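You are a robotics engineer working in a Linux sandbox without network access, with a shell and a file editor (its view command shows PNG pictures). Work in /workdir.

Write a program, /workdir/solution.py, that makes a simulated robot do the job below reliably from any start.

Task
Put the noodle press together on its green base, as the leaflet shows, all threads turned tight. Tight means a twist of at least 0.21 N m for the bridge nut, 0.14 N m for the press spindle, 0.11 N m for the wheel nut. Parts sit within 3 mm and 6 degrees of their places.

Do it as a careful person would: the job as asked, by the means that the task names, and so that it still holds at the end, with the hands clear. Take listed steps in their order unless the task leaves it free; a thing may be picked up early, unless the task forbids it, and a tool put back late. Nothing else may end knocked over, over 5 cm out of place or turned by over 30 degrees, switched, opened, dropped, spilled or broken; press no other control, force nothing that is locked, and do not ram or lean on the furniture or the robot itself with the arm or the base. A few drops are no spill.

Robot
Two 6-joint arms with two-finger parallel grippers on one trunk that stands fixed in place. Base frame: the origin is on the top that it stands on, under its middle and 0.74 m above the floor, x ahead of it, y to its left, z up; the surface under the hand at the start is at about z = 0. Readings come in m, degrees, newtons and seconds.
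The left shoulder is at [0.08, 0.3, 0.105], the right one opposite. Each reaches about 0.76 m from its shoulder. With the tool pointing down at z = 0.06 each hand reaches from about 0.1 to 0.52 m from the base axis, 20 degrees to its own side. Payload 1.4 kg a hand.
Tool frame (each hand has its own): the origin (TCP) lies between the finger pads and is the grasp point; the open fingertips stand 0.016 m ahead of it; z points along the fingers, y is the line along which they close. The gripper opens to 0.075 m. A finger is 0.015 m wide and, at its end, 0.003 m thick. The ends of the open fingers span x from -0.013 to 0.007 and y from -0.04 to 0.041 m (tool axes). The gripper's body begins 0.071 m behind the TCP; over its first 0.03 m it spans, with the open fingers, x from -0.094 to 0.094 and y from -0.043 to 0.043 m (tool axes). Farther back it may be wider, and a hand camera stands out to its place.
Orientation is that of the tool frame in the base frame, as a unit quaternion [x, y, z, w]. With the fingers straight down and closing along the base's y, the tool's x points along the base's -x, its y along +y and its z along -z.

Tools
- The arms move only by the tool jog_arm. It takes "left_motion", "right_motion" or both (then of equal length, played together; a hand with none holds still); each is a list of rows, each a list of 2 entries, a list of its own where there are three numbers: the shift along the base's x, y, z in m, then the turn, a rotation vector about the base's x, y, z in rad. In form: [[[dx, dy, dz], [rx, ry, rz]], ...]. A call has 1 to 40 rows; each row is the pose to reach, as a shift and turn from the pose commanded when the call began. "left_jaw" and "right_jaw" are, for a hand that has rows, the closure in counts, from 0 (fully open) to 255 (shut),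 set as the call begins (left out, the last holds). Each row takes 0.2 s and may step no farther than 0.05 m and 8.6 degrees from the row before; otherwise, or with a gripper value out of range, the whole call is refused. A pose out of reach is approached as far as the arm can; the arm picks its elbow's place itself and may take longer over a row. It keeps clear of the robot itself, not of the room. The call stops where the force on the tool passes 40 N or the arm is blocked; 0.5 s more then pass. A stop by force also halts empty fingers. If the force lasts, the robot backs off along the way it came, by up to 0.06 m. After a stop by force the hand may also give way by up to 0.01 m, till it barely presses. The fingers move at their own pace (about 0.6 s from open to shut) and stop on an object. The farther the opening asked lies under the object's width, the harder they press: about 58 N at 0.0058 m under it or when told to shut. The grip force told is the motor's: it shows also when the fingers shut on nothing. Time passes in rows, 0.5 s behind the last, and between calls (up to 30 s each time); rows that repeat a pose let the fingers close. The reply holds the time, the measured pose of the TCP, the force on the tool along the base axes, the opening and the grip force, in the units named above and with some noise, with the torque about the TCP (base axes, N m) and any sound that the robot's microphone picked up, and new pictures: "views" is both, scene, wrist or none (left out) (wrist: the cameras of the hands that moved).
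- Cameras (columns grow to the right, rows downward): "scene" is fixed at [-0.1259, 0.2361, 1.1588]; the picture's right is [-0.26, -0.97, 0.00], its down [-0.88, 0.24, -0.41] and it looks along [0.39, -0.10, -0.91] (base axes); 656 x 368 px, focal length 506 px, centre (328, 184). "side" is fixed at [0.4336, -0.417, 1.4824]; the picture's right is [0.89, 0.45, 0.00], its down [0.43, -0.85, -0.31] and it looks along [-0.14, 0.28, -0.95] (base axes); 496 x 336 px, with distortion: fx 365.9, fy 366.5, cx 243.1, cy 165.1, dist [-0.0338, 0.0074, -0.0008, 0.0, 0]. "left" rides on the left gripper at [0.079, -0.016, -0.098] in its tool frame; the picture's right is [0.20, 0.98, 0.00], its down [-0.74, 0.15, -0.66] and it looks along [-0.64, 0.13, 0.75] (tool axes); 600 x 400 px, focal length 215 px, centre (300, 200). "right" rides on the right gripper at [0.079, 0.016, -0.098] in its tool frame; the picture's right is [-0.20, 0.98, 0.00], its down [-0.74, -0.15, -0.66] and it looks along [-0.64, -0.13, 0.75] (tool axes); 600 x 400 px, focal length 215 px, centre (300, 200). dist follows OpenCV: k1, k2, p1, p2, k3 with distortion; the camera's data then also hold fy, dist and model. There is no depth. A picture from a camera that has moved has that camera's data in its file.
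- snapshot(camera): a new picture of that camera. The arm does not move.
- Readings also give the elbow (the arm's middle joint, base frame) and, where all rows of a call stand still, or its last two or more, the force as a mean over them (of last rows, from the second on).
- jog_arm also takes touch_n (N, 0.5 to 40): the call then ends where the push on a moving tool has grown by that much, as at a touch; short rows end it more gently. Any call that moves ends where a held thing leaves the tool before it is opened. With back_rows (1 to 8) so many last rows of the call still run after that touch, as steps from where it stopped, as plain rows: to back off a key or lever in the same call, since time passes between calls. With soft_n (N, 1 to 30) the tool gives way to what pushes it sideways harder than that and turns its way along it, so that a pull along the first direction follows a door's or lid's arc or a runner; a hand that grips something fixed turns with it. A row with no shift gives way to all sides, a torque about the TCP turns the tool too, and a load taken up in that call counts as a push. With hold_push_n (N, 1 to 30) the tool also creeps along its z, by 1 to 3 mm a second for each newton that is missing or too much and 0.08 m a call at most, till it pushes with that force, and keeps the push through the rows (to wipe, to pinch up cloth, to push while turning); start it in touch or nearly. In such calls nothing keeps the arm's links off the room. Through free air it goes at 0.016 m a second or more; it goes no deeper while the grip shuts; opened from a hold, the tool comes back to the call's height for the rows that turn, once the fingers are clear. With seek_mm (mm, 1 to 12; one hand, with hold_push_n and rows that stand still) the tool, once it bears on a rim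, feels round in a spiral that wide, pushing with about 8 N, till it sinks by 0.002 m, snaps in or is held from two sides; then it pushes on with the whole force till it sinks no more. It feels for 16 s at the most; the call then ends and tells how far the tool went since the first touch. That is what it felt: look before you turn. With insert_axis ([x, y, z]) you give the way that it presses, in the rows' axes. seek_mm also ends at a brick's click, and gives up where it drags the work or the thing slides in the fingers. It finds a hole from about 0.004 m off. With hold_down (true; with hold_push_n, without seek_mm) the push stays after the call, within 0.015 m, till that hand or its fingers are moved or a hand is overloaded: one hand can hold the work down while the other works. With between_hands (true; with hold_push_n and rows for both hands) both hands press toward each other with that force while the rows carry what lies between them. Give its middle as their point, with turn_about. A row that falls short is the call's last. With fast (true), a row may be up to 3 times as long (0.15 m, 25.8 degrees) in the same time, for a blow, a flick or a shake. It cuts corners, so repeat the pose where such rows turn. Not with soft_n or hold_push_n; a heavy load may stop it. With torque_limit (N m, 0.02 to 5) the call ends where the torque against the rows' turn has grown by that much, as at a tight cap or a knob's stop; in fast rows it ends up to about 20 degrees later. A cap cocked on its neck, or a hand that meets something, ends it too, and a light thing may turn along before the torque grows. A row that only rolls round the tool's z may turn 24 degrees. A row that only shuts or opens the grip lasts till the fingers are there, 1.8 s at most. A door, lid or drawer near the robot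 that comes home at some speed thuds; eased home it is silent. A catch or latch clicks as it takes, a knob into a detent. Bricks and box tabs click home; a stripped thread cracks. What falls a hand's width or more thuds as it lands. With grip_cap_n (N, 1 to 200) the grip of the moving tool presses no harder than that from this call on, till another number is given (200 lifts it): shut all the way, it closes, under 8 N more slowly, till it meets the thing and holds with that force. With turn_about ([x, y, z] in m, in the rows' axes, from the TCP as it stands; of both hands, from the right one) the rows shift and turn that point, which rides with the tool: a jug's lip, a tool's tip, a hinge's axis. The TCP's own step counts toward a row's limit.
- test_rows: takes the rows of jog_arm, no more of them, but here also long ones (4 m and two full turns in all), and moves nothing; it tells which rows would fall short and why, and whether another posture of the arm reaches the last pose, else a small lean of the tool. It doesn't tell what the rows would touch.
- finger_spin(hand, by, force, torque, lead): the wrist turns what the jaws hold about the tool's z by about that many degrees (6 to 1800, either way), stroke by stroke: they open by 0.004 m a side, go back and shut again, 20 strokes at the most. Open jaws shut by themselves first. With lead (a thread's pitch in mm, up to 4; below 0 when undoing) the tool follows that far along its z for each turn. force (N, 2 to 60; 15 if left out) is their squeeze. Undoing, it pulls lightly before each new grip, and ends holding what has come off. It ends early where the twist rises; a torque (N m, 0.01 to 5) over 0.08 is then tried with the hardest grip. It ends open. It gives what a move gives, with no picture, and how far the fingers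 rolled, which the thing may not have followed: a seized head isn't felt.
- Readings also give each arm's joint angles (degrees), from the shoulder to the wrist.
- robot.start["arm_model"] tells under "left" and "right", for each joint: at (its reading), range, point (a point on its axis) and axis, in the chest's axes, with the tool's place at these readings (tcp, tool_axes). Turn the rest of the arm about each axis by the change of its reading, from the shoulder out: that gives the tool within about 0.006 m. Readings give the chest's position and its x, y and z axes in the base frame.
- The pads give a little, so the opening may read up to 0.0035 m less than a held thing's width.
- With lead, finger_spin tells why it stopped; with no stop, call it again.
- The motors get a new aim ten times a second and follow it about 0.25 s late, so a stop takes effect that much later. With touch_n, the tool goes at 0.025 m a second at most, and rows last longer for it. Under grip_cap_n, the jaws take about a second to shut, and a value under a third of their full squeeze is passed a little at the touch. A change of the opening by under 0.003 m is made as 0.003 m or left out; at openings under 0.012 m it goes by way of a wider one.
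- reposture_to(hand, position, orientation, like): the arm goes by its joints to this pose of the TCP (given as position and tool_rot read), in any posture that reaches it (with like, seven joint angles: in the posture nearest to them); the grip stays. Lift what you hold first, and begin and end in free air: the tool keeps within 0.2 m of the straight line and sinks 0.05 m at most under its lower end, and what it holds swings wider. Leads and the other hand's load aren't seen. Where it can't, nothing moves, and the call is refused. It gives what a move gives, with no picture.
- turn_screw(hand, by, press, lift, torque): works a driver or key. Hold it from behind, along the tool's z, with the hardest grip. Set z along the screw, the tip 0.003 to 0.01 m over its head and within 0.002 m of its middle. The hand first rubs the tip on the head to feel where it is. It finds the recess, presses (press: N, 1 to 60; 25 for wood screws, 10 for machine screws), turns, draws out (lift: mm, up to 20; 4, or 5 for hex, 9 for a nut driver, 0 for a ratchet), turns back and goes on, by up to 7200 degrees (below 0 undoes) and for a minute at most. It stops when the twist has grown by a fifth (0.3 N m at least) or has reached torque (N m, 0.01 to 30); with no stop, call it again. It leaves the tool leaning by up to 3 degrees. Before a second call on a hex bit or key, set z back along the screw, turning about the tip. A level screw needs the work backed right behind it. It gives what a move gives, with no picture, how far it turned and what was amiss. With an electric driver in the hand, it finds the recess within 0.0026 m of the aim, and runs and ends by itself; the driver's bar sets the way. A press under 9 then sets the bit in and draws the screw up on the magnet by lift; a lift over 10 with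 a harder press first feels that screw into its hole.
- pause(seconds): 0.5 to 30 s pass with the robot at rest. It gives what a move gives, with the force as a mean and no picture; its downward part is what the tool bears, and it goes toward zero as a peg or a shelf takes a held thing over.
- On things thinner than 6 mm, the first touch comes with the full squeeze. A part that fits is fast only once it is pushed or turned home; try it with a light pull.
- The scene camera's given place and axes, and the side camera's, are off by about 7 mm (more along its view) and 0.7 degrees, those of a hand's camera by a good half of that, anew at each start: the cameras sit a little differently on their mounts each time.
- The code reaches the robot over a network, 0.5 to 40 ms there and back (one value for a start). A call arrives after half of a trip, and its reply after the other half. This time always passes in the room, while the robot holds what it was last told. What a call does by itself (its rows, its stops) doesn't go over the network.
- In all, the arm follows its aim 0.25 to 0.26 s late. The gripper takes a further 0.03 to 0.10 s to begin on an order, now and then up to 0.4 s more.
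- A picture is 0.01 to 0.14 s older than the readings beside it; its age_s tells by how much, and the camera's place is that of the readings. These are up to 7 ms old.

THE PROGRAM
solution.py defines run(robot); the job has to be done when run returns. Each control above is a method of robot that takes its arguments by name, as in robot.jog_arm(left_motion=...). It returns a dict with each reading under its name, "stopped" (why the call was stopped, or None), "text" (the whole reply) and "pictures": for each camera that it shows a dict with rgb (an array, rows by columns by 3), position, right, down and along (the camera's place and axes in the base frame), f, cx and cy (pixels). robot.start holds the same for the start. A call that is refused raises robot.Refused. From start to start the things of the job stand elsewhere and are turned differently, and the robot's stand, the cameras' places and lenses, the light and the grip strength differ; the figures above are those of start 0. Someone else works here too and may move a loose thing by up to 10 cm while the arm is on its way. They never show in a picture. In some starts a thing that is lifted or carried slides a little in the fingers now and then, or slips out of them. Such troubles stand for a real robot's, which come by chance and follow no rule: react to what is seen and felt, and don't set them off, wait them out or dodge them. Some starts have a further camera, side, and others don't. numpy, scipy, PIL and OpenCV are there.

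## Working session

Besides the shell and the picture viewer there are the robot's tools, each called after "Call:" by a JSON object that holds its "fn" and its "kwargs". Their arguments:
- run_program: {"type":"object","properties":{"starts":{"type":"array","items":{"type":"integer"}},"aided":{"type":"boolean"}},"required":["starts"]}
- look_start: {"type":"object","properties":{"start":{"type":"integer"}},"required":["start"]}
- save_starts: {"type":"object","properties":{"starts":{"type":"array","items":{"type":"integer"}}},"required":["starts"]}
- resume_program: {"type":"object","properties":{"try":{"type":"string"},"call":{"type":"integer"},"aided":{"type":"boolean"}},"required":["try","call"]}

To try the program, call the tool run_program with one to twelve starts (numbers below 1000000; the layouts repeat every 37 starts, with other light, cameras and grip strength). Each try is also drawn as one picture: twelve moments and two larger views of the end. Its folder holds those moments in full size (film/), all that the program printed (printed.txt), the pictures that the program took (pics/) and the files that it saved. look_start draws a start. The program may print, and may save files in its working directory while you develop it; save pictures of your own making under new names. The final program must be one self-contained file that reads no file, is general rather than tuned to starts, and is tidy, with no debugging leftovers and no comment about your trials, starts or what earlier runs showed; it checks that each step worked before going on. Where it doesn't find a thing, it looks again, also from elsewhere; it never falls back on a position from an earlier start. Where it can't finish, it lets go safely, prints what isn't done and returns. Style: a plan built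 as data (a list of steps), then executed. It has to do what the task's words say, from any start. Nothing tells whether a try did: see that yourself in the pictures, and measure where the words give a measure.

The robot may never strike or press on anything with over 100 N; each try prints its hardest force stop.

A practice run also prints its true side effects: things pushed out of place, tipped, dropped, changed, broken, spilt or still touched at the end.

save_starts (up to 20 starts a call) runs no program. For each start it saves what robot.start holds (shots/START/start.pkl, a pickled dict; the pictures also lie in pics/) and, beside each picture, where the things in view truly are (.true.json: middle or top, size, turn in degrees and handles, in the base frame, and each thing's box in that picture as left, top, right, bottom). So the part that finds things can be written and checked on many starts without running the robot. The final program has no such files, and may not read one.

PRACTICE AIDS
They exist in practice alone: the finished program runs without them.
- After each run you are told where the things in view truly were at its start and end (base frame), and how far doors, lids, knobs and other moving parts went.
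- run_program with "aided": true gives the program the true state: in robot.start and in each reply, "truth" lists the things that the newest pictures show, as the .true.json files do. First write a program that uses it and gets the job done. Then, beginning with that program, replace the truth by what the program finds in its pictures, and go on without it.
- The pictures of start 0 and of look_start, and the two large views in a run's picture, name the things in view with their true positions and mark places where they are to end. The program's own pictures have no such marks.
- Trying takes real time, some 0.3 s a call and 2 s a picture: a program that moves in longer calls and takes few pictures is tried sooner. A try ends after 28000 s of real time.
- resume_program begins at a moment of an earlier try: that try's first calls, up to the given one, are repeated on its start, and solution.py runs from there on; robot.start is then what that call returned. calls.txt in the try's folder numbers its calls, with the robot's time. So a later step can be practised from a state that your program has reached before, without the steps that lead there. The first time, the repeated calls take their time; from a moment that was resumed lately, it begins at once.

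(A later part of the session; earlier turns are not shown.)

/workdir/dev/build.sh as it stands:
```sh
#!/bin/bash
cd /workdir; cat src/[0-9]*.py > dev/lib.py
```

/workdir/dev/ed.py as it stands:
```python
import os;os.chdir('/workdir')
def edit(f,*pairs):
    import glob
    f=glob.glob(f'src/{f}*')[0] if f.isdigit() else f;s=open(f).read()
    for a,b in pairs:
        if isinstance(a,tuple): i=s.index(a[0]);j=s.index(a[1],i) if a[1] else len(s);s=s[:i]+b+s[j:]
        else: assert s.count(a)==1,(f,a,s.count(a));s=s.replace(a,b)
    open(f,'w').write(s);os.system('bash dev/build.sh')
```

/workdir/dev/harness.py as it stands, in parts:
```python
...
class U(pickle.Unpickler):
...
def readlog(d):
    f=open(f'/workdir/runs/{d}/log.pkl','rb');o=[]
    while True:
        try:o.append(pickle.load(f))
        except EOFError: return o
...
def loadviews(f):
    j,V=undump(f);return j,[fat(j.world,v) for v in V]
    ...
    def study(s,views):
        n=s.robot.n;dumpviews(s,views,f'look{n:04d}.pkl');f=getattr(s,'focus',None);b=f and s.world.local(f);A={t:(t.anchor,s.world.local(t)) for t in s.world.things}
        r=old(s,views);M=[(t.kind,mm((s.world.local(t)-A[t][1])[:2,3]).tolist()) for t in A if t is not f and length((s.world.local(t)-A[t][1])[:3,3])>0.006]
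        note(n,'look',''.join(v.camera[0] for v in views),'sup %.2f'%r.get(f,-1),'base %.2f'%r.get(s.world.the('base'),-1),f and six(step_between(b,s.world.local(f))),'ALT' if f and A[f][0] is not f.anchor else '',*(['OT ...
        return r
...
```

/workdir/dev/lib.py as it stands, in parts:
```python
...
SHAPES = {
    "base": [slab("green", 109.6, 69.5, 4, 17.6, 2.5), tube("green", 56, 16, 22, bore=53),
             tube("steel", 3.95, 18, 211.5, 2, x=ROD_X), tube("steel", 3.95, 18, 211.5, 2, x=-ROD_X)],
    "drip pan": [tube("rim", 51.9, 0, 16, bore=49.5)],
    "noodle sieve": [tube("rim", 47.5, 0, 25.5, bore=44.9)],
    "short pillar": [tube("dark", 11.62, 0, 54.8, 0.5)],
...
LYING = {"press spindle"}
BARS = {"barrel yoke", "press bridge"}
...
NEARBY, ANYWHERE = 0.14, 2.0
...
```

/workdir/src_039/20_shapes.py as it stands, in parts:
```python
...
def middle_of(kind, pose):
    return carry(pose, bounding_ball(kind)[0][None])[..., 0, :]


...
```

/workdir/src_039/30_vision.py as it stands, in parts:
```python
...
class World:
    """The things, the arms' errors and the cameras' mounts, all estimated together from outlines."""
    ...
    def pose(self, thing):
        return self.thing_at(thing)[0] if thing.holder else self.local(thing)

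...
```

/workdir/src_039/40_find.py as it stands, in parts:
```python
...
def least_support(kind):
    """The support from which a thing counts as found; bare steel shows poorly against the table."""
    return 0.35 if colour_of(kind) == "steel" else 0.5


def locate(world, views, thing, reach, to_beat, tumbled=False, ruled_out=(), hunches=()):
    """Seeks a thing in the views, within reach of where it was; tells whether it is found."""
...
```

```bash
cd /workdir; cat src/60_plan.py
```

```text
# ---------------------------------------------------------------- choosing hand and grip

Hold = namedtuple("Hold", "pose width opening merit pinched")
Transfer = namedtuple("Transfer", "hand hold spin goal towed", defaults=[False])


def holds(width, opening, low, tilts, radius=0.0, azimuths=(0,), merit=0.0, flat=False):
    """Ways to hold a thing (mm, degrees), with the best tilt first.

    The fingertips reach down to low.  They close on the thing's axis, or on a wall at that radius.
    """
    found = []
    for (rank, tilt), azimuth, side in product(enumerate(tilts), azimuths, (1, -1) if radius else (1,)):
        tool = turn(1, np.pi - tilt * DEG) @ shift(z=-6 * MM)
        depth = -carry(tool, FINGER[2:5] * MM)[:, 2].min()
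        middle = turn(2, azimuth * DEG) @ shift(0, side * radius * MM, low * MM + depth)
        pinched = carry(middle, np.array([(0, 0, 1), (0, 0, -1), (1, 0, 0), (-1, 0, 0)][:4 if flat or radius else 2]) * 8 * MM)
        found.append(Hold(middle @ tool, width * MM, opening * MM, merit - 0.08 * rank, pinched))
    return found


def hooks(x, y, z, tilts, azimuths, rolls):
    """Ways to put the lowest point of the shut fingertips on a point of a thing (mm, degrees)."""
    return [Hold(shift(x * MM, y * MM, z * MM) @ turn(2, azimuth * DEG) @ turn(1, np.pi - tilt * DEG) @ turn(2, roll * DEG)
                 @ shift(-7 * MM * np.cos(roll * DEG), 0, -13.5 * MM), 0.0, 0.0, 0.0, None)
            for tilt, azimuth, roll in product(tilts, azimuths, rolls)]


def slanted(straight, height, slants):
    """Holds that lean toward one finger's side, about a point of the thing's axis (mm, degrees)."""
    return [hold._replace(pose=shift(z=height * MM) @ turn(0, slant * DEG) @ shift(z=-height * MM) @ hold.pose)
            for hold, slant in product(straight, slants)]


@lru_cache(None)
def flank_holds(kind, tilts=(48, -42, 58, -56, 138, -132, 124, -120, 90, -90), play=12):
    """Ways to hold a round thing across its axis that keep the fingertips off the table however it rests."""
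    width, top, found = HOLDS[kind][0].width, height_of(kind), []
    half = np.array([width / 2, 0, top / 2])
    for tilt, share in product(tilts, (0.5, 0.25, 0.75)[:3 if top > 0.04 else 1]):
        tool = shift(z=share * top) @ turn(1, np.pi - tilt * DEG) @ shift(z=-6 * MM)
        ahead = np.sign(tool[:3, 2].round(3))
        too_far = ((carry(tool, FINGER[2:5] * MM) - half * UP) * ahead).max(0) - half + 3.5 * MM
        found.append(Hold(shift(*-ahead * too_far.clip(0)) @ tool, width, min(width + play * MM, FULL_OPENING),
                          -abs(share - 0.5), (share * top + np.array([[8], [-8]]) * MM) * UP))
    return found


def fallen_holds(kind):
    """Ways to hold a round thing that has fallen over: across its axis or, if it is short, from end to end."""
    top = height_of(kind)
    middle = shift(z=top / 2) @ turn(0, np.array([90, -90]) * DEG) @ shift(z=-max(6 * MM, 0.018 - HOLDS[kind][0].width / 2))
    pinched = np.array([(1, 0, 0), (-1, 0, 0), (0, 1, 0), (0, -1, 0)]) * 8 * MM + top / 2 * UP
    return flank_holds(kind) + [Hold(pose, top, top + 0.012, -0.3, pinched) for pose in middle if top + 0.012 < FULL_OPENING]


def moved(frame, given):
    """Holds that are given in some frame on the thing."""
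    return [hold._replace(pose=frame @ hold.pose, pinched=carry(frame, hold.pinched)) for hold in given]


def lying_tows(kind):
    """Ways to grip a slender lying thing at a slant, from far off."""
    if height_of(kind) < 1.5 * HOLDS[kind][0].width:
        return []
    return [tow for hold in flank_holds(kind, (55, -55, 48, -48, 125, -125, 132, -132), 36)[::3]
            for tow in slanted([hold], height_of(kind) / 2 / MM, (25, -25, 42, -42))]


HOLDS = {
    "drip pan": holds(2.4, 18, 6, (15, 0, 30, -15, 45), radius=50.4),
    "noodle sieve": holds(2.6, 18, 15, (15, 0, 30, -15, 45), radius=46),
    "short pillar": holds(23, 40, 34, (61, 58, 64, 40, 20, 0, -20)),
    "tall pillar": holds(23, 40, 48, (45, 55, 35, 65, 20, 0, -20)),
    "barrel yoke": holds(67, 75, 2.5, (30, 40, 20, 0, -20), azimuths=(42, -42, 0)),
    "noodle die": holds(54.6, 68, 6.5, (15, 30, 0, 45, -20)),
    "dough barrel": holds(53, 72, 28, (30, 45, 15, 0, 55, -20)),
    "wooden plunger": holds(40, 58, 63, (35, 45, 25, 60, 10, -10)),
    "thrust pad": holds(19.4, 34, 9.5, (30, 40, 20, 50, 0, -20)),
    "press bridge": holds(30, 48, 3, (30, 40, 20, 0, -20), flat=True)
    + holds(26, 44, 16, (30, 40, 50, 20, 0), azimuths=(30, 60, 90, -30, -60), merit=-0.4),
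    "bridge nut": holds(28, 44, 4, (42, 35, 46, 25, 0, -20)),
    "press spindle": holds(26, 42, 31, (65, 55, 75, 45, 90, 35, 105, -60, -45, -75, -90, 120, 132)),
    "hand wheel": holds(9.5, 22, 2.5, (35, 42, 25, 0, -20), radius=40.7),
    "wheel nut": holds(24, 40, 3, (42, 35, 46, 25, 0, -20)),
}
# Ways to hold a bar that has landed upside down or on its side, such that the other hand can take it over.
UNDERHOLDS = {
    "barrel yoke": moved(attitudes("barrel yoke")[2], holds(67, 75, 7, (30, 40, 20, 0, -20), azimuths=(42, -42))),
    "press bridge": moved(attitudes("press bridge")[2], holds(30, 48, 13, (30, 40, 20, 0, -20), flat=True))
    + moved(attitudes("press bridge")[1] @ shift(-0.05, 0.005), holds(13.4, 30, 16, (30, 40, 15, 0, -15), flat=True))
    + moved(attitudes("press bridge")[1] @ shift(0.05, 0.005), holds(13.4, 30, 16, (30, 40, 15, 0, -15), azimuths=[180], flat=True)),
}
# Ways to drag a thing that is out of reach of the holds: by a hole, by the rim, or gripped at a slant.
TOWS = {
    "barrel yoke": hooks(-ROD_X, 0, 7, (40, 44), range(-90, 91, 15), [0]),
    "press bridge": hooks(-ROD_X, 0, 11, (40, 44), range(-90, 91, 15), [0]),
    "hand wheel": hooks(-21, -12, 7, (46, 52, 58), (10, 20, 30, 40, 50), (90, -90)),
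    "bridge nut": slanted(holds(28, 42, 9, (-20, 0, -32)), 12, (16, -16)),
    "wheel nut": slanted(holds(24, 38, 8, (-20, 0, -32)), 10, (16, -16)),
}
FOLDS = {"barrel yoke": 2, "press bridge": 2, "hand wheel": 6}
PARK = np.array([50, -25, 92, 70, 0, 0]) * DEG


def mirrored(hand, q):
    """A posture given for the left arm, for either arm."""
    return q * [SIDE[hand], 1, 1, 1, SIDE[hand], SIDE[hand]]


def hover(kind):
    """How far over its grip a hand is clear of a thing's top."""
    return max(0.05, 0.8 * height_of(kind))


def lift_for(world, thing):
    """How far a thing must go straight up to be free, also of a rod that it sits on."""
    pose = inverse(world.pose(world.the("base"))) @ world.pose(thing)
    rods = carry(inverse(pose), np.array([(x * MM, 0, pose[2, 3] + 0.005) for x in (ROD_X, -ROD_X)]))
    on_rod = piece_distance(SHAPES[thing.kind][0], rods).min() < 0.006
    return max(hover(thing.kind), on_rod * (0.225 - pose[2, 3]))


def symmetries(kind, steps=36):
    count = FOLDS.get(kind, steps)
    return turn(2, np.arange(count) * 2 * np.pi / count)


def comfort(space, tools, rise, turning=False, slant=0.3):
    """How well the tool takes each pose and moves straight up from it, with a liking for much room and a straight wrist.

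    Poses at which the fingers' line of closing slants more than allowed are out of the question.
    So is turning with the wrist bent almost square, where its axes line up.
    """
    ease = np.where(np.abs(tools[..., 2, 1]) < slant, 1.0, 0.0)
    if turning:
        ease *= np.abs(space.joints(tools)[..., 4]) < 72 * DEG
    for height in np.roll(np.linspace(0, rise, int(rise / 0.04) + 2), 1):
        ease[ease > 0] = np.minimum(ease[ease > 0], space.ease(shift(z=height) @ tools[ease > 0]))
    q = space.joints(shift(z=0.02) @ tools[ease > 0])
    balls = np.hstack([place_balls(shift(*-arm_root(hand)[:2]) @ tools[ease > 0], HAND_HULL) for hand in SIDE])
    from_foot = (piece_distance(SHAPES["foot plate"][0], balls) - balls[..., 3]).min(-1)
    ease[ease > 0] += 0.7 + ramp(from_foot, -0.05, 0.04) + 10 * space.room(q) - 0.25 * q[:, 4] ** 2 - 0.05 * q[:, 5] ** 2
    return np.where(ease > 0, ease, -np.inf)


class Chooser:
    """Works out who takes a thing how, and whether it must be set down on the way."""

    def __init__(self, world, thing, spent=()):
        kind, upright = thing.kind, world.pose(thing)[2, 2] > 0.7
        self.world, self.thing, self.spent, self.fallen = world, thing, spent, kind in TUMBLING and not upright
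        self.options = list(product(SIDE, fallen_holds(kind) if self.fallen else HOLDS[kind]))
        self.tows = TOWS.get(kind, []) if upright else lying_tows(kind)
        self.space = lru_cache(None)(lambda hand, opening: Space(world, hand, opening, None, [thing], mirrored(OTHER[hand], PARK)))
        self.spots, self.merits = self.free_spots(int(self.fallen or kind in LYING))
        self.leaving = lru_cache(None)(lambda i: self.rate_leaving(self.options[i], self.spots))
        self.taking = lru_cache(None)(lambda i: self.rate_spots(self.options[i], self.spots))

    def rate(self, option, poses, rise, spins=None, turning=False):
        """The comfort of a hand and hold, for poses of the thing and each of its symmetries."""
        hand, hold = option
        tools = poses[..., None, :, :] @ (symmetries(self.thing.kind) if spins is None else spins) @ hold.pose
        return comfort(self.space(hand, hold.opening), tools, rise, turning, 0.3 if self.thing.holder else 0.15) + hold.merit / 2

    def free_spots(self, attitude):
        """Poses on the table with room round them, where the thing hasn't been yet; and how good each is."""
        kind, now = self.thing.kind, self.world.pose(self.thing)
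        yaws = np.arange(0, 360 / FOLDS.get(kind, 1), 30) if kind in FOLDS or attitude == 1 else [0]
        x, y, yaw = np.array(list(product(np.arange(0.14, 0.56, 0.04), np.arange(-0.56, 0.57, 0.04), yaws))).T
        spots = shift(x, y) @ turn(2, yaw * DEG) @ attitudes(kind)[attitude]
        room = self.room_at(spots)
        free = (room > 0.014) & (np.abs((inverse(self.world.pose(self.world.the("base"))) @ spots)[:, :2, 3]) < [0.55, 0.33]).all(1)
        for place in self.spent:
            free &= np.hypot(x - place[0], y - place[1]) > 0.03
        return spots[free], 30 * np.minimum(room[free] - 0.03, 0) - length((spots[free] - now)[:, :2, 3])

    def raised(self, option, spots):
        """Where to let go over spots of one attitude: a hand that leans far can't bring a squat thing all the way down."""
        tools = spots.reshape(-1, 1, 4, 4)[:1] @ symmetries(None) @ option[1].pose
        balls = place_balls(tools, np.vstack([PALM_BALLS, CAMERA_BALLS]))
        lowest = (balls[..., 2] - balls[..., 3]).min(-1).max(initial=-np.inf)
        squat = self.thing.kind in TUMBLING and height_of(self.thing.kind) < 0.025
        return shift(z=np.clip(0.008 - lowest, 0, 0.018 if squat else 0.003)) @ spots

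    def rate_spots(self, option, spots):
        return self.rate(option, spots, hover(self.thing.kind), symmetries(self.thing.kind, 12)).max(1)

    def rate_leaving(self, option, spots):
        """How well a hand and hold suit leaving the thing at each spot."""
        raised = self.raised(option, spots)
        return self.rate_spots(option, raised) - 60 * (raised - spots)[:, 2, 3]

    def room_at(self, poses):
        """How far the thing would be from all others at each pose."""
        points, obstacles = carry(poses, body_balls(self.thing.kind)[::2, :3]), self.space("left", 0.0).obstacles
        return np.min([piece_distance(piece._replace(bore=0), carry(into, points)).min(-1)
                       for pieces, into in obstacles for piece in pieces], 0)

    def choose(self, goal, rise, turning, allowed):
        """The next transfer, if there is one: to the goal (then its own goal is None), or to a spot on the table."""
        now, spins = self.world.pose(self.thing), symmetries(self.thing.kind)
        if self.thing.kind in BARS and now[2, 2] < 0.7:
            hand, hold, spin = self.easiest(UNDERHOLDS[self.thing.kind], now, spins, allowed)
            return Transfer(hand, hold, spin, None) if hand else self.tow(now, spins, allowed) or self.roll(now, allowed)
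        takes = np.array([self.rate(option, now, lift_for(self.world, self.thing)) for option in self.options])
        put, ends = self.rate_standing() if self.fallen else (self.rate_goal(goal, rise, turning), [None] * len(takes))
        while takes.max() > 0 and put.max() > 0:
            take = takes.max(1)
            best = (take + put).argmax()
            weakest = min(take[best], put[best])
            relay = weakest < min(1.5, take.max() - 0.3, put.max() - 0.3) and self.relay(take, put, weakest + 0.3)
            if weakest < 0 and not relay:
                break
            best, spot = relay or (best, ends[best])
            (hand, hold), spin = self.options[best], takes[best].argmax()
            if allowed(hand, now @ spins[spin] @ hold.pose):
                return Transfer(hand, hold, spins[spin], spot)
            takes[best, spin] = -np.inf
        if put.max() < 0:
            raise Trouble("neither hand can reach its place")
        return self.tow(now, spins, allowed) or self.roll(now, allowed)

    def easiest(self, choices, now, spins, allowed):
        """The hand, hold and spin with which the thing is reached best, if there are any."""
        backed, options = shift(z=np.array([[0], [-hover(self.thing.kind)]])), list(product(SIDE, choices))
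        eases = [self.space(hand, hold.opening).ease(now @ spins @ hold.pose @ backed).min(0) for hand, hold in options]
        for ease, ((hand, hold), spin) in sorted(zip(np.ravel(eases), product(options, spins)), key=lambda pair: -pair[0]):
            if ease > 0 and allowed(hand, now @ spin @ hold.pose):
                return hand, hold, spin
        return None, None, None

    def roll(self, now, allowed):
        """A transfer that strokes over the thing's top, so that it rolls or slides toward more room or better reach."""
        kind, middle = self.thing.kind, middle_of(self.thing.kind, now)
        half = carry(now, body_balls(kind)[:, :3])[:, 2].max() - middle[2]
        lying = abs(now[2, 2]) < 0.7
        ways = unit(np.cross(UP, now[:3, 2])) * [[1], [-1]] if lying else symmetries(None, 12)[:, :3, 0]
        awkward = np.min([np.abs(length((middle + 0.025 * ways - arm_root(hand))[:, :2]) - 0.33) for hand in SIDE], 0)
        way = ways[np.argmax(np.minimum(self.room_at(shift(*0.025 * ways.T) @ now), 0.025) - 0.5 * awkward * (awkward > 0.15))]
        top = inverse(now) @ shift(*middle + half * (UP - 0.4 * way))
        strokes = [hold._replace(pose=top @ hold.pose) for hold in hooks(0, 0, 0, (10, 30, 50), range(0, 360, 20), (0, 90, -90))]
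        hand, hold, spin = self.easiest(strokes, now, symmetries(None, 1), allowed)
        return hand and Transfer(hand, hold, spin, shift(*way * (0.02 + half)) @ now, True)

    def tow(self, now, spins, allowed):
        """A transfer that drags the thing toward where an arm works best, as far as the way is clear."""
        hand, hold, spin = self.easiest(self.tows, now, spins, allowed)
        if not hand:
            return None
        inward, aside = (working_pose(hand) - now)[:3, 3], np.arange(-60, 61, 15)[:, None] * DEG
        heading, way = np.arctan2(inward[1], inward[0]) + aside, np.arange(0, 0.125, 0.01)
        poses = shift(way * np.cos(heading), way * np.sin(heading)) @ now
        clear = ((self.room_at(poses) > min(self.room_at(now) - MM, 0.016))
                 & (self.space(hand, hold.opening).ease(poses @ spin @ hold.pose) > 0))
        gain = np.cumprod(clear, 1) * way * np.cos(aside)
        return Transfer(hand, hold, spin, poses.reshape(-1, 4, 4)[gain.argmax()], True)

    def meeting(self, giver):
        """A transfer by which the other hand takes the thing from this arm; its goal is where they meet."""
        kind, taker, grip = self.thing.kind, OTHER[giver.hand], inverse(self.world.local(self.thing))
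        poses = tool_pose(giver.hand, mirrored(giver.hand, stock_postures())) @ inverse(grip)
        poses = poses[(length(poses[:, :3, 3] - [0.3, 0, 0.25]) < 0.2)]
        poses = poses[self.room_at(poses) > 0.03]
        backed, fingers = shift(z=np.array([[0], [-hover(kind)]])), place_balls(grip, hand_balls(giver.hand, giver.hold.opening))

        def rate(hand, opening, tools):
            space = self.space(hand, opening)
            q = space.joints(tools)
            return np.where(space.ease(tools @ backed).min(0) > 0.9, 30 * space.room(q) - q[:, 4] ** 2 - 0.3 * q[:, 3] ** 2, -np.inf)

        giving, best = rate(giver.hand, giver.hold.opening, poses @ grip) - 3 * poses[:, 2, 3], (-np.inf, None)
        poses, giving = poses[giving > -np.inf], giving[giving > -np.inf]
        for hold, spin in product(HOLDS[kind], symmetries(kind)):
            if gaps_between(place_balls(spin @ hold.pose, hand_balls(taker, hold.opening)), fingers).min() > 0.003:
                rates = giving + rate(taker, hold.opening, poses @ spin @ hold.pose) + hold.merit
                if rates.max(initial=-np.inf) > best[0]:
                    best = rates.max(), Transfer(taker, hold, spin, poses[rates.argmax()])
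        if not best[1]:
            raise BadGrip("the other hand can't take it over")
        return best[1]

    def rate_goal(self, goal, rise, turning):
        """How well each option suits a goal, at which the thing may have to be turned."""
        spins = symmetries(None if turning else self.thing.kind)
        rates = np.array([self.rate(option, goal, rise, spins, turning) for option in self.options])
        strokes = (rates > 0).sum(1) * 10
        return rates.max(1) + (np.where(strokes >= 70, (strokes - 110) / 60, -np.inf) if turning else 0)

    def rate_standing(self):
        """How well each option suits standing the thing up on the table, and at which spot."""
        spots, merit = self.free_spots(0)
        merit -= 1.5 * length(spots[:, :2, 3] - [0.3, 0])
        spots, merit = spots[np.argsort(-merit)[:50]], -np.sort(-merit)[:50]
        rates = np.array([self.rate_leaving(option, spots) + merit for option in self.options])
        ends = [self.raised(option, spot) for option, spot in zip(self.options, spots[rates.argmax(1)])]
        return np.where(rates.max(1) > -np.inf, rates.max(1).clip(0.1), -np.inf), ends

    def relay(self, take, put, to_beat):
        """The option and spot for a change of grip, if its weakest part beats that rate."""
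        first, second = self.by_spots(take, self.leaving), self.by_spots(put, self.taking)
        weakest = np.minimum(first.max(0), second.max(0))
        total = np.where(weakest > to_beat, first.max(0) + second.max(0) + weakest + self.merits, -np.inf)
        if total.max(initial=-np.inf) == -np.inf:
            return None
        best = first[:, total.argmax()].argmax()
        return best, self.raised(self.options[best], self.spots[total.argmax()])

    def by_spots(self, rates, at_spots):
        """For the best options of each hand, how good a transfer is that has its other end at each spot."""
        table = np.full((len(rates), len(self.spots)), -np.inf)
        for hand in SIDE:
            for i in [i for i in np.argsort(-rates) if rates[i] > 0 and self.options[i][0] == hand][:4]:
                table[i] = 0.8 * np.minimum(at_spots(i), rates[i]) + 0.1 * (at_spots(i) + rates[i])
        return table

    def spot_for(self, hand, hold):
        """A spot at which to set the thing down as it is held now; near the middle, either hand can take it again."""
        held = hand, hold._replace(pose=inverse(self.world.local(self.thing)))
        for attitude in [1] if self.thing.kind in LYING else [0, 2] if self.thing.kind in BARS else [0, 1]:
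            spots, merit = self.free_spots(attitude)
            merit += self.rate_leaving(held, spots) - 2 * length(spots[:, :2, 3] - [0.3, 0])
            if merit.max(initial=-np.inf) > -np.inf:
                return self.raised(held, spots[merit.argmax()])
        raise BadGrip("there is no spot to set it down at")


@lru_cache(None)
def stock_postures():
    low, high = np.array([[-100, -60, 35, -30, -72, -110], [130, 50, 150, 82, 72, 110]]) * DEG
    return np.random.default_rng(0).uniform(low, high, (30000, 6))


def viewpoint(world, space, point, distance, elevation, across=None):
    """A posture from which a hand's camera sees the point well, if possible across a direction."""
    q = mirrored(space.hand, stock_postures())
    cameras = tool_pose(space.hand, q + space.error[:6]) @ world.mount(space.hand)
    seen, back = carry(inverse(cameras), point[None])[:, 0], cameras[:, :3, 3] - point
    merit = -10 * np.abs(length(back) - distance) - 2.5 * np.abs(np.arcsin(unit(back)[:, 2]) - elevation)
    merit -= 0.6 * joint_travel(q - world.stances[space.hand].q)
    if across is not None:
        merit += 2.5 * np.abs(np.cross(unit(back * [1, 1, 0]), unit(across * [1, 1, 0]))[:, 2])
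    framed = (np.abs(seen[:, 0]) < 0.85 * seen[:, 2]) & (np.abs(seen[:, 1] + 0.5 * seen[:, 2]) < 0.2 * seen[:, 2])
    ranked = np.flatnonzero(framed)[np.argsort(-merit[framed])]
    ranked = ranked[space.room(q[ranked]) > 0.03][:60]
    if not len(ranked):
        raise Trouble("there is no place to look from")
    targets = point + np.array(list(product((-0.012, 0.012), (-0.012, 0.012), (0, 0.02))))
    for i in ranked:
        eye = cameras[i, :3, 3]
        hidden = balls_hide(space.robot, eye, targets + 0.06 * unit(back[i]))
        for pieces, into in space.obstacles:
            local = carry(into, np.vstack([eye, targets + 0.04 * unit(back[i])]))
            hidden |= np.any([piece_entry(piece, local[0], local[1:]) < 1 for piece in pieces], 0)
        merit[i] -= 4 * hidden.mean()
    return q[ranked[merit[ranked].argmax()]]
```

```bash
cd /workdir; cat dev/harness.py; cat dev/devsol.py; ls runs/039_start85 | head -50 | tr '\n' ' '; grep -n "" runs/039_start85/notes.txt | sed -n '1,400p' | grep -v "look" | tail -20 | cut -c1-170
```

```text
import pickle, sys, os, time, io, traceback
import lib
from lib import *
np.set_printoptions(suppress=True,linewidth=200)
Job.wanted=None;Job.views=[]
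class Rec:
    def __init__(s,robot,n=0): s.robot=robot;s.n=n;s.log=[];s.start=robot.start;s.Refused=robot.Refused;s.truth=robot.start.get('truth');s.last=robot.start
    def __getattr__(s,name):
        if name.startswith('__'): raise AttributeError(name)
        def call(**k):
            t=time.time();r=getattr(s.robot,name)(**k);s.n+=1;r['wall']=(t,time.time()-t)
            if r.get('pictures') and 'truth' in r: s.truth=r['truth']
            if 'time' in r: s.last=r
            if name=='jog_arm' and extra(r) and not r['pictures']: note(s.n,'!!',extra(r)[:200])
            with open('log.pkl','ab') as f: pickle.dump((s.n,name,k,{a:b for a,b in r.items() if a!='pictures'}),f)
            return r
        return call
class P(pickle.Pickler):
    def persistent_id(s,o): return 'robot' if isinstance(o,Rec) or (isinstance(o,type) and o.__name__=='Refused') else None
class U(pickle.Unpickler):
    robot=None
    def persistent_load(s,i): return s.robot
def dump(o,f):
    with open(f,'wb') as g: P(g).dump(o)
def undump(f,robot=None):
    u=U(open(f,'rb'));u.robot=robot;return u.load()
def readlog(d):
    f=open(f'/workdir/runs/{d}/log.pkl','rb');o=[]
    while True:
        try:o.append(pickle.load(f))
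        except EOFError: return o
def note(*a):
    with open('notes.txt','a') as f: print(*a,file=f)
def mm(v): return (np.asarray(v)*1000).round(1)
def six(s): return np.r_[s[:3]*1000,s[3:]/DEG].round(1)
def slim(v):
    import copy
    u=copy.copy(v);u.white=np.float32(v.raw.reshape(-1,3).max(0)/v.rgb.reshape(-1,3).max(0));u.rgb=u.open=None;return u
def fat(w,v):
    v.develop(v.white);v.mask_gripper(w.mount(v.camera) if v.camera in SIDE else None);return v
def dumpviews(s,views,name):
    k=s.world.kept,getattr(s,'views',[]);s.world.kept=s.views=[];dump((s,[slim(v) for v in views]),name);s.world.kept,s.views=k
def loadviews(f):
    j,V=undump(f);return j,[fat(j.world,v) for v in V]
def wrap_method(cls,name,after=None,before=None):
    old=getattr(cls,name)
    def new(s,*a,**k):
        if before: before(s,*a)
        r=old(s,*a,**k)
        if after: after(s,r,*a)
        return r
    setattr(cls,name,new)
def say(b,tag):
    arm=b.arm;r=arm.reply;h=arm.hand
    note(arm.robot.n,tag,mm(b.offset),round(b.swung/DEG),r[h+'_force'],r[h+'_torque'][2],mm(r[h+'_gripper_width']),r[h+'_finger_force'])
def tilt(hold): return round(np.degrees(np.arccos(-hold.pose[2,2]))*-np.sign(hold.pose[2,0]+1e-9))
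def trace():
    lib.print=lambda *a:note('TROUBLE',*a)
    old=Job.study
    def study(s,views):
        n=s.robot.n;dumpviews(s,views,f'look{n:04d}.pkl');f=getattr(s,'focus',None);b=f and s.world.local(f);A={t:(t.anchor,s.world.local(t)) for t in s.world.things}
        r=old(s,views);M=[(t.kind,mm((s.world.local(t)-A[t][1])[:2,3]).tolist()) for t in A if t is not f and length((s.world.local(t)-A[t][1])[:3,3])>0.006]
        note(n,'look',''.join(v.camera[0] for v in views),'sup %.2f'%r.get(f,-1),'base %.2f'%r.get(s.world.the('base'),-1),f and six(step_between(b,s.world.local(f))),'ALT' if f and A[f][0] is not f.anchor else '',*(['OTHERS',M] if M else []))
        return r
    Job.study=study
    om=lib.map_table
    def mt(w,V):
        j=Job.__new__(Job);j.world=w;dumpviews(j,V,'survey.pkl');return om(w,V)
    lib.map_table=mt
    wrap_method(Job,'survey',lambda s,r:(note('lost',[t.kind for t in s.world.things if t.lost]),save(s,'survey')))
    wrap_method(Job,'do',lambda s,r,step:(note('PLACED',step.kind,mm(middle_of(step.kind,s.world.pose(s.wanted))-middle_of(step.kind,s.place_of(step))),[t for t in tr(s,step.kind) if t[2][0]>0.01]),save(s,'done %d'%PLAN.index(step))),lambda s,step:note('STEP',PLAN.index(step),step.kind))
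    for m in ('take','fit','screw'): wrap_method(Job,m,None,lambda s,step,thing,*a:setattr(s,'focus',thing))
    wrap_method(Job,'screw',None,lambda s,*a:save(s,'screw'))
    wrap_method(Job,'find',lambda s,r,t:note(s.robot.n,'FOUND',middle_of(t.kind,s.world.pose(t)).round(3),s.world.pose(t)[:3,2].round(2),tr(s,t.kind)),lambda s,t:(note(s.robot.n,'FIND'),save(s,'find')))
    wrap_method(Job,'pick',lambda s,r,t,x:save(s,'picked %.1f'%mm(s.arms[x.hand].opening)),lambda s,t,x:note(s.robot.n,'choose',x.hand,tilt(x.hold),'' if x.goal is None else x.goal[:2,3].round(2)))
    wrap_method(Berth,'insert',lambda b,r,*a:say(b,'inserted'))
    off=lambda b,p:mm(middle_of(b.thing.kind,b.world.pose(b.thing))-middle_of(b.thing.kind,p))
    wrap_method(Berth,'centre',lambda b,r,p:note(b.arm.robot.n,'centred',b.was,off(b,p),b.arm.read('force')),lambda b,p:setattr(b,'was',off(b,p)))
    wrap_method(Berth,'key',lambda b,r:say(b,'keyed'))
    wrap_method(Berth,'start_thread',lambda b,r:say(b,'pulled'))
    wrap_method(Berth,'tighten',lambda b,r,*a:say(b,'TIGHT %.0f'%(r/DEG)),lambda b,*a:note('stroke',b.arm.hand,tilt(b.arm.hold),round(b.stroke/DEG)))
    wrap_method(Berth,'swing',lambda b,r,a,e,*x:a==0 and -e<b.stroke and note(b.arm.robot.n,'twist %.2f'%b.arm.read('torque')[2],b.arm.read('finger_force')))
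    wrap_method(Berth,'feel',lambda b,r:say(b,'FELT %s'%mm(b.heights)),lambda b:say(b,'FEEL %s'%mm(b.heights)))
    wrap_method(Berth,'withdraw',lambda b,r:say(b,'WITHDRAWN %s'%r))
    wrap_method(Job,'tow',None,lambda s,t,x:note(s.robot.n,'TOW',x.hand,s.world.pose(t)[:2,3].round(3),x.goal[:2,3].round(3)))
    wrap_method(Job,'find_on_base',lambda s,r,st,t:note(s.robot.n,'ON BASE',not t.lost,t.fitted,s.world.pose(t)[:3,3].round(3),tr(s,t.kind)))
    omv=lib.mark_vote
    def mv(*a): r=omv(*a);note('vote %.1f'%r);return r
    lib.mark_vote=mv
    ob=lib.follow_base
    def fb(w,*a): r=ob(w,*a);note('BASE SOUGHT',mm(r),w.pose(w.the('base'))[:2,3].round(3));return r
    lib.follow_base=fb
def save(job,tag):
    k=job.views;job.views=[];dump(job,f'state{job.robot.n:04d}.pkl');job.views=k;note(job.robot.n,'STATE',tag,'t=%.0f'%job.robot.last['time'])
def resume(robot,d,n):
    r=Rec(robot,n);job=undump(f'/workdir/runs/{d}/state{n:04d}.pkl',r);job.mishaps=Trouble,robot.Refused,ValueError;trace();return job
def tr(job,kind):
    return [(t['centre'],t['tilt'],t['foot_top_z'],t['yaw']) for t in (job.robot.truth or []) if t['name']==kind]
def extra(r):
    return ' | '.join(l for l in r['text'].split('\n') if not l.startswith(('time','left_','right_','chest','head pan','left joints','right joints','stops so far')))
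def guarded(f):
    def run(robot):
        try: f(robot)
        except Exception: note(traceback.format_exc()[-900:])
    return run
import sys; sys.path.insert(0,'/workdir/dev')
from exp import *
run = whole
calls.txt film film.png log.pkl look0041.pkl look0043.pkl look0048.pkl look0052.pkl look0056.pkl look0058.pkl look0063.pkl look0068.pkl look0070.pkl look0077.pkl look0078.pkl look0089.pkl look0094.pkl look0096.pkl look0100.pkl look0103.pkl look0105.pkl look0113.pkl look0120.pkl look0125.pkl look0127.pkl look0134.pkl look0137.pkl look0139.pkl look0151.pkl look0155.pkl look0162.pkl look0164.pkl look0171.pkl look0174.pkl look0176.pkl look0185.pkl look0189.pkl look0194.pkl look0196.pkl look0200.pkl look0204.pkl look0208.pkl look0243.pkl look0245.pkl look0248.pkl look0251.pkl look0253.pkl look0263.pkl look0265.pkl look0267.pkl 200:631 FIND
201:631 STATE find t=1270
205:TROUBLE dough barrel: it is nowhere to be seen
206:671 FIND
207:671 STATE find t=1371
211:TROUBLE dough barrel: it is nowhere to be seen
212:711 FIND
213:711 STATE find t=1472
217:TROUBLE dough barrel: it is nowhere to be seen
218:751 FIND
219:751 STATE find t=1573
223:TROUBLE dough barrel: it is nowhere to be seen
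224:791 FIND
225:791 STATE find t=1673
229:TROUBLE dough barrel: it is nowhere to be seen
230:831 FIND
231:831 STATE find t=1776
235:TROUBLE dough barrel: it is nowhere to be seen
236:TROUBLE Stopped: the dough barrel could not be fitted.  Not done: dough barrel, wooden plunger, thrust pad, tall pillar, tall pillar, press bridge, bridge nut, bridge
237:END
```

```bash
cd /workdir; sed -n '/^SHAPES/,/^}/p' src/20_shapes.py; sed -n '/def try_poses/,/^    def /p' src/30_vision.py; grep -n "" runs/039_start85/notes.txt | sed -n '160,185p' | cut -c1-200; ls runs/039_start85/look04*; cat src/65_berth.py
```

```text
SHAPES = {
    "base": [slab("green", 109.6, 69.5, 4, 17.6, 2.5), tube("green", 56, 16, 22, bore=53),
             tube("steel", 3.95, 18, 211.5, 2, x=ROD_X), tube("steel", 3.95, 18, 211.5, 2, x=-ROD_X)],
    "drip pan": [tube("rim", 51.9, 0, 16, bore=49.5)],
    "noodle sieve": [tube("rim", 47.5, 0, 25.5, bore=44.9)],
    "short pillar": [tube("dark", 11.62, 0, 54.8, 0.5)],
    "tall pillar": [tube("dark", 11.62, 0, 99.6, 0.5)],
    "barrel yoke": [slab("green", 96.95, 14.95, 0, 9.4, 0.2), tube("green", 34.7, 0, 10, 0.5, bore=21),
                    tube("green", 32.6, 8, 15.8, 1.4, bore=28), *holes(9.45)],
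    "noodle die": [tube("brass", 27.4, 0, 13.7, 1.3)],
    "dough barrel": [tube("brass", 23.9, 0, 15, 1.2), tube("brass", 25.25, 12, 58, 0.2), tube("brass", 27.2, 54, 60, 0.3)],
    "wooden plunger": [tube("wood", 20.25, 0, 78.5, 1.4)],
    "thrust pad": [tube("brass", 9.6, 0, 17.6, 1.5)],
    "press bridge": [slab("green", 96.95, 14.95, 0, 13.4, 0.2), tube("brass", 13.1, 12.8, 23.5, 0.5), *holes(13.45)],
    "bridge nut": [tube("brass", 14, 0, 19.9, 1.9)],
    "press spindle": [tube("steel", 4.8, 0, 32), tube("steel", 12.9, 29.5, 49, 1.3), tube("steel", 6.8, 47, 57.5),
                      tube("steel", 2.9, 56, 71)],
    "hand wheel": [tube("red", 45.5, 0, 11.6, 4.3, bore=36)],
    "wheel nut": [tube("dark", 11.8, 0, 15.8, 2.3)],
    "wooden block": [tube("wood", 27.7, 0, 36, 0.5)],
    "leaflet": [slab("", 152, 215, -5, 3, x=150), slab("", 60, 215, -160, 0, x=80)],
    "wall": [slab("", 50, 900, 0, 900, x=520)],
    "foot plate": [slab("", 37, 101, 0, 18)],
    "mast foot": [tube("", 57, 0, 90)],
}
    def try_poses(self, views, thing, poses, spread, to_beat):
        """Puts the thing at the pose (in its parent's frame) that fits the views best, if one beats that support.

        Of poses that fit about equally well it takes the first.
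        """
        before, best = self.belief, (to_beat, self.belief, thing.anchor)
        for pose in poses:
            self.belief = before.copy()
            self.put(thing, pose, spread)
            support = self.supports(self.fit(views, [thing])).get(thing, 0)
            if support > best[0]:
                best = support + 0.03, self.belief, pose
        _, self.belief, thing.anchor = best
        return self.belief is not before

    def fit_mount(self, views):
160:PLACED noodle die [ 0.3 -0.1  0.4] [([0.361, 0.0, 0.09], 0, [0.083, 0.097], 58.0)]
161:416 STATE done 5 t=746
162:STEP 6 dough barrel
163:418 choose left 30 
164:421 look l sup 0.90 base 0.91 [-0.   0.5 -0.1 -0.1 -0.  -0. ] 
165:423 look l sup 0.93 base 0.91 [-0.  -0.2 -0.  -0.  -0.  -0. ] 
166:428 look l sup 0.93 base 0.94 [ 0.  -0.3 -0.6  0.4  1.  -0.4] 
167:428 STATE picked 53.1 t=770
168:430 DROPPED from [ 0.2  -0.13  0.07]
169:TROUBLE dough barrel: test drop
170:430 FIND
171:430 STATE find t=772
172:433 look r sup -1.00 base 0.85 [ 0.1 -0.  -0.  -0.  -0.  -0. ] 
173:436 look l sup -1.00 base 0.89 [ 0.  0.  0. -0. -0.  0.] 
174:471 look rrrrrrllllllss sup -1.00 base 0.93 [-0.  0.  0.  0. -0. -0.] 
175:TROUBLE dough barrel: it is nowhere to be seen
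176:471 FIND
177:471 STATE find t=864
178:473 look r sup -1.00 base 0.88 [-0.  0.  0. -0. -0. -0.] 
179:476 look l sup -1.00 base 0.88 [ 0. -0.  0. -0.  0.  0.] 
180:511 look rrrrrrllllllss sup -1.00 base 0.91 [ 0. -0.  0.  0.  0. -0.] 
181:TROUBLE dough barrel: it is nowhere to be seen
182:511 FIND
183:511 STATE find t=966
184:513 look r sup -1.00 base 0.85 [ 0. -0.  0. -0. -0.  0.] 
185:516 look l sup -1.00 base 0.85 [-0. -0.  0. -0.  0.  0.] 
runs/039_start85/look0404.pkl
runs/039_start85/look0405.pkl
runs/039_start85/look0415.pkl
runs/039_start85/look0421.pkl
runs/039_start85/look0423.pkl
runs/039_start85/look0428.pkl
runs/039_start85/look0433.pkl
runs/039_start85/look0436.pkl
runs/039_start85/look0471.pkl
runs/039_start85/look0473.pkl
runs/039_start85/look0476.pkl


# ---------------------------------------------------------------- seating and screwing

class Berth:
    """An arm's work on a thing at its seat, which is entered from some height above it.

    Where the hand has no room to go all the way, the thing may be left to slide the rest, up to a limit.
    """

    def __init__(self, arm, thing, seat, entry, turning, slide=0.0):
        self.world, self.arm, self.thing, self.seat, self.entry = arm.world, arm, thing, seat, entry
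        self.holes = np.array([(piece.x, 0, 0) for piece in SHAPES[thing.kind] if piece.colour == "hole"] or [(0, 0, 0)])
        self.yaw = self.stroke = 0.0
        yaws = yaw_of(symmetries(None, 72) if turning else symmetries(thing.kind))
        space = Space(self.world, arm.hand, arm.hold.opening, None, [thing], mirrored(OTHER[arm.hand], PARK))
        rests = np.arange(0, slide + MM, 0.008)
        rates = np.array([comfort(space, self.tool(rest, yaws), entry + 0.022 - rest, turning) for rest in rests])
        if rates.max() < 0:
            raise BadGrip("it can't be set down as it is held")
        self.rest, rates = next((rest, row) for rest, row in zip(rests, rates) if row.max() > 0)
        self.yaw, free = yaws[rates.argmax()], np.roll(rates > 0, -rates.argmax())
        if turning:
            ahead, behind = free.argmin() - 1, free[::-1].argmin()
            self.yaw, self.stroke = self.yaw + ahead * 5 * DEG, min(ahead + behind, 27) * 5 * DEG

    @property
    def grip(self):
        """The tool's pose in the thing's frame."""
        return inverse(self.world.local(self.thing)) if self.thing.holder else self.arm.hold.pose

    def tool(self, height, yaw=0.0):
        """The tool's pose that has the thing at this height over its seat."""
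        return shift(z=height) @ self.seat() @ turn(2, self.yaw + yaw) @ self.grip

    @property
    def offset(self):
        return (self.arm.pose @ inverse(self.grip) - self.seat())[:3, 3]

    @property
    def heights(self):
        """How high over the seat the thing's holes are, or its middle."""
        return carry(inverse(self.seat()) @ self.arm.pose @ inverse(self.grip), self.holes) @ self.seat()[2, :3]

    def is_down(self, height):
        """Whether the thing has got to this height; deep in, it may stay a little higher for drooping in the fingers."""
        return self.heights.max() < height + np.clip(0.4 * (self.entry - height), 0.0035, 0.0055)

    @property
    def swung(self):
        return yaw_of(self.arm.pose @ inverse(self.tool(0)))

    def postures(self):
        """Postures that span the arm's work here."""
        heights, yaws = np.meshgrid(np.linspace(0, self.entry + 0.03, 4), np.linspace(0, -self.stroke, int(3 * self.stroke) + 1))
        return self.arm.joints(self.tool(heights.ravel(), yaws.ravel()))

    def shove(self, up):
        """Moves the thing up or down and toward the seat's axis; one with two holes is also straightened."""
        askew = step_between(self.arm.pose, self.tool(0))[3:] * (len(self.holes) > 1)
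        self.arm.nudge(np.r_[-0.7 * self.offset[:2], up, 0.6 * askew])

    def sink(self, height, within):
        """Lowers the thing toward a height, gently; tells whether it got there."""
        for _ in range(int(max(self.offset[2] - height, 0) / 0.04) + 4):
            way = self.offset[2] - height
            if way < within:
                return True
            self.shove(-min(way - 0.005, 0.04) if way > 0.016 else -way - 0.5 * MM)
            if self.arm.read("force")[2] > (5.5 if len(self.holes) == 1 else 2.5):
                break
        return self.offset[2] < height + within

    def straighten(self, up):
        """Stops pressing, and brings the thing upright onto the seat's axis, so much higher."""
        self.arm.relax()
        self.arm.settle(self.tool(self.offset[2] + up), 0.9 * MM, 3)

    def feel(self):
        """Feels for the way in: round in a spiral, or by swaying the thing about the lower of its holes."""
        arm, beat = self.arm, np.linspace(0, 2 * np.pi, 25)[1:]
        if len(self.holes) == 1:
            self.straighten(0.002)
            arm.stay(hold_push_n=6, seek_mm=5, insert_axis=[0, 0, -1], pressing=False)
            arm.ease_off()
            if 0.02 < self.offset[2] < self.entry - 0.02:
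                self.straighten(0)
        else:
            pivot = self.world.pose(self.thing) @ shift(*self.holes[self.heights.argmin()])
            sway = pivot @ shift(0.003 * np.sin(3 * beat)) @ turn(2, 2.5 * DEG * np.sin(beat)) @ inverse(pivot)
            arm.follow(arm.joints(sway @ arm.aimed_pose), pressing=True)

    def insert(self, height, look):
        """Lowers the thing through the entry to a height, feeling for the way in where it is held up."""
        for goal, within in ((max(self.entry - 0.008, height), 0.002), (height, 0.001)):
            for tries_left in range(2 if self.entry > 0.1 or len(self.holes) > 1 else 1, -1, -1):
                if not self.sink(goal, within) or (len(self.holes) > 1 and goal > height):
                    look()
                if self.is_down(goal + MM * (goal > height)):
                    break
                if not tries_left:
                    raise Trouble("it doesn't go in")
                self.feel()

    def centre(self, place):
        """Shifts the seated thing right onto its place, so that the play of stacked parts doesn't add up."""
        kind = self.thing.kind
        aside = middle_of(kind, place) - middle_of(kind, self.world.pose(self.thing))
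        if length(aside[:2]) > 0.5 * MM:
            goal = shift(*np.clip(aside[:2], -0.002, 0.002), 0.3 * MM) @ self.arm.pose
            self.arm.relax()
            self.arm.settle(goal, 0.45 * MM, 6)

    def withdraw(self):
        """Lifts the thing off again; tells whether it came free."""
        for _ in range(24):
            if self.heights.min() > self.entry + 0.006:
                return True
            self.shove(0.014)
            if self.arm.read("force")[2] < -9:
                break
        return False

    def swing(self, start, end, height, speed, push=0.0, **options):
        """Swings the tool about the seat's axis, once the jaws have done as told; tells whether it got round."""
        arm = self.arm
        q = arm.joints(self.tool(height, np.linspace(start, end, 40)))
        return arm.follow(np.vstack([arm.aim, paced(arm.hand, np.vstack([arm.aim, q + arm.strain(q, push)]), speed)]), **options)

    def key(self):
        """Turns the thing on the end of a hexagon till it drops over it."""
        for yaw in np.arange(4 * DEG, min(self.stroke, 80 * DEG), 4 * DEG):
            if self.offset[2] < 0.004:
                break
            self.arm.follow(self.arm.joints(self.tool(self.offset[2], -yaw))[None], push=3, pressing=True)
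        self.sink(0, 0.001)

    def start_thread(self):
        """Turns the thing into its thread, and tries with a light pull that it has caught."""
        height = self.offset[2]
        self.swing(0, -self.stroke, height, 0.7, push=4.5, pressing=True)
        pressed = self.offset[2]
        self.arm.relax(push=-3)
        if self.offset[2] > min(height + 0.004, pressed + 0.003):
            raise Trouble("the thread has not caught")

    def tighten(self, height, torque):
        """Turns the thing stroke by stroke till it bears more than the torque.

        The fingers' squeeze limits the torque.  As they would slip off in a long stroke, the
        strokes are short once the thread resists.
        """
        arm, idle, twists, turned = self.arm, [0.04], [], 0.0
        angle, squeeze = self.stroke, 30.0
        while len(twists) < 14 and turned < 20 * np.pi:
            limit = {"torque_limit": 0.05 + 0.5 * torque} if angle == self.stroke else {}
            whole = self.swing(0, -angle, height, 0.8, pressing=True, opening=0, grip_cap_n=min(squeeze, 200), **limit)
            if abs(arm.opening - arm.hold.width) > 0.004:
                raise Trouble("the fingers slipped off it")
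            twist = (arm.read("torque")[2] - np.median(idle)) * whole
            if whole and twist < 0.06:
                idle.append(arm.read("torque")[2])
                angle = self.stroke
            else:
                twists.append(twist)
                angle, squeeze = 20 * DEG, squeeze * (1.25 if twist < torque + 0.12 and not limit else 1)
            turned -= self.swung
            if sum(twist > torque + 0.05 for twist in twists) >= 2 and len(twists) >= 4:
                return turned
            height = max(height + self.swung / (2 * np.pi) * MM, 1.5 * MM)
            self.swing(self.swung, 0, height, 1.0, opening=arm.hold.width + 0.012)
            arm.settle(self.tool(height), 1.8 * MM, 2)
        if max(twists, default=0) < torque + 0.03:
            raise Trouble("it doesn't get tight")
        return turned
```

```bash
cd /workdir/dev; cat > /tmp/e.py <<'E'
from ed import edit
edit('40',("        if kind in LYING | BARS:\n            guesses.append(end_for_end","        if len(SHAPES[kind]) > 1 and not squat:\n            guesses.append(end_for_end"))
E
PYTHONPATH=. python /tmp/e.py; cat > t50.py <<'E'
from harness import *
import sys
d,n,kind=sys.argv[1],int(sys.argv[2]),sys.argv[3]
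j,V=loadviews(f'/workdir/runs/{d}/look{n:04d}.pkl');w=j.world;w.kept=V
t=[x for x in w.things if x.kind==kind and x.lost][0]
j.study(V)
old=World.supports
def sp(s,m):
    r=old(s,m);print(middle_of(kind,s.pose(t)).round(3),s.pose(t)[:3,2].round(1),round(r.get(t,-1),2));return r
World.supports=sp
print(locate(w,V,t,ANYWHERE,least_support(kind),True),middle_of(kind,w.pose(t)).round(3),w.pose(t)[:3,2].round(2))
L=readlog(d)
print([[ (x['centre'],x['tilt']) for x in r[3]['truth'] if x['name']==kind] for r in L if r[0]<=n and r[0]>n-3 and 'truth' in r[3]])
E
export OMP_NUM_THREADS=1; time python t50.py 039_start85 471 "dough barrel"
```

```text
[ 0.223 -0.258  0.03 ] [-0.  0.  1.] 0.48
[ 0.377 -0.012  0.03 ] [-0.  0.  1.] 0.24
[0.376 0.023 0.03 ] [-0.  0.  1.] 0.32
[ 0.35  -0.039  0.03 ] [0. 0. 1.] 0.17
[ 0.222 -0.259  0.03 ] [-0.  0.  1.] 0.45
[ 0.223 -0.262  0.03 ] [-0. -0. -1.] 0.64
[ 0.209 -0.3    0.03 ] [0. 0. 1.] 0.01
[ 0.211 -0.283  0.03 ] [ 0. -0. -1.] 0.11
[ 0.223 -0.256  0.03 ] [-0. -0.  1.] 0.51
[ 0.225 -0.222  0.03 ] [ 0.  0. -1.] 0.02
[ 0.249 -0.294  0.03 ] [0. 0. 1.] 0.01
[ 0.249 -0.294  0.03 ] [ 0.  0. -1.] 0.01
[ 0.221 -0.257  0.027] [-0.3 -0.9  0. ] 0.3
[ 0.22  -0.26   0.027] [ 0.5 -0.9 -0. ] 0.2
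[ 0.223 -0.264  0.027] [ 1.  -0.3  0. ] 0.03
[ 0.212 -0.259  0.027] [0.9 0.5 0. ] 0.22
[ 0.225 -0.224  0.027] [ 0. -1.  0.] 0.11
[ 0.214 -0.23   0.027] [ 0.7 -0.7 -0. ] 0.1
[ 0.216 -0.244  0.027] [1. 0. 0.] 0.27
[ 0.235 -0.242  0.027] [ 0.6  0.8 -0. ] 0.11
[ 0.21  -0.289  0.027] [ 0.4  0.9 -0. ] 0.18
[ 0.209 -0.302  0.027] [-0.5  0.9  0. ] 0.01
[ 0.209 -0.302  0.027] [-1.   0.3  0. ] 0.04
[ 0.209 -0.302  0.027] [-0.9 -0.5  0. ] 0.04
[ 0.249 -0.296  0.027] [-0.7  0.7  0. ] 0.07
[ 0.233 -0.276  0.027] [-1. -0. -0.] 0.13
True [ 0.223 -0.262  0.03 ] [-0. -0. -1.]
[[], [], []]
real	0m15.538s
user	0m14.633s
sys	0m0.555s
```

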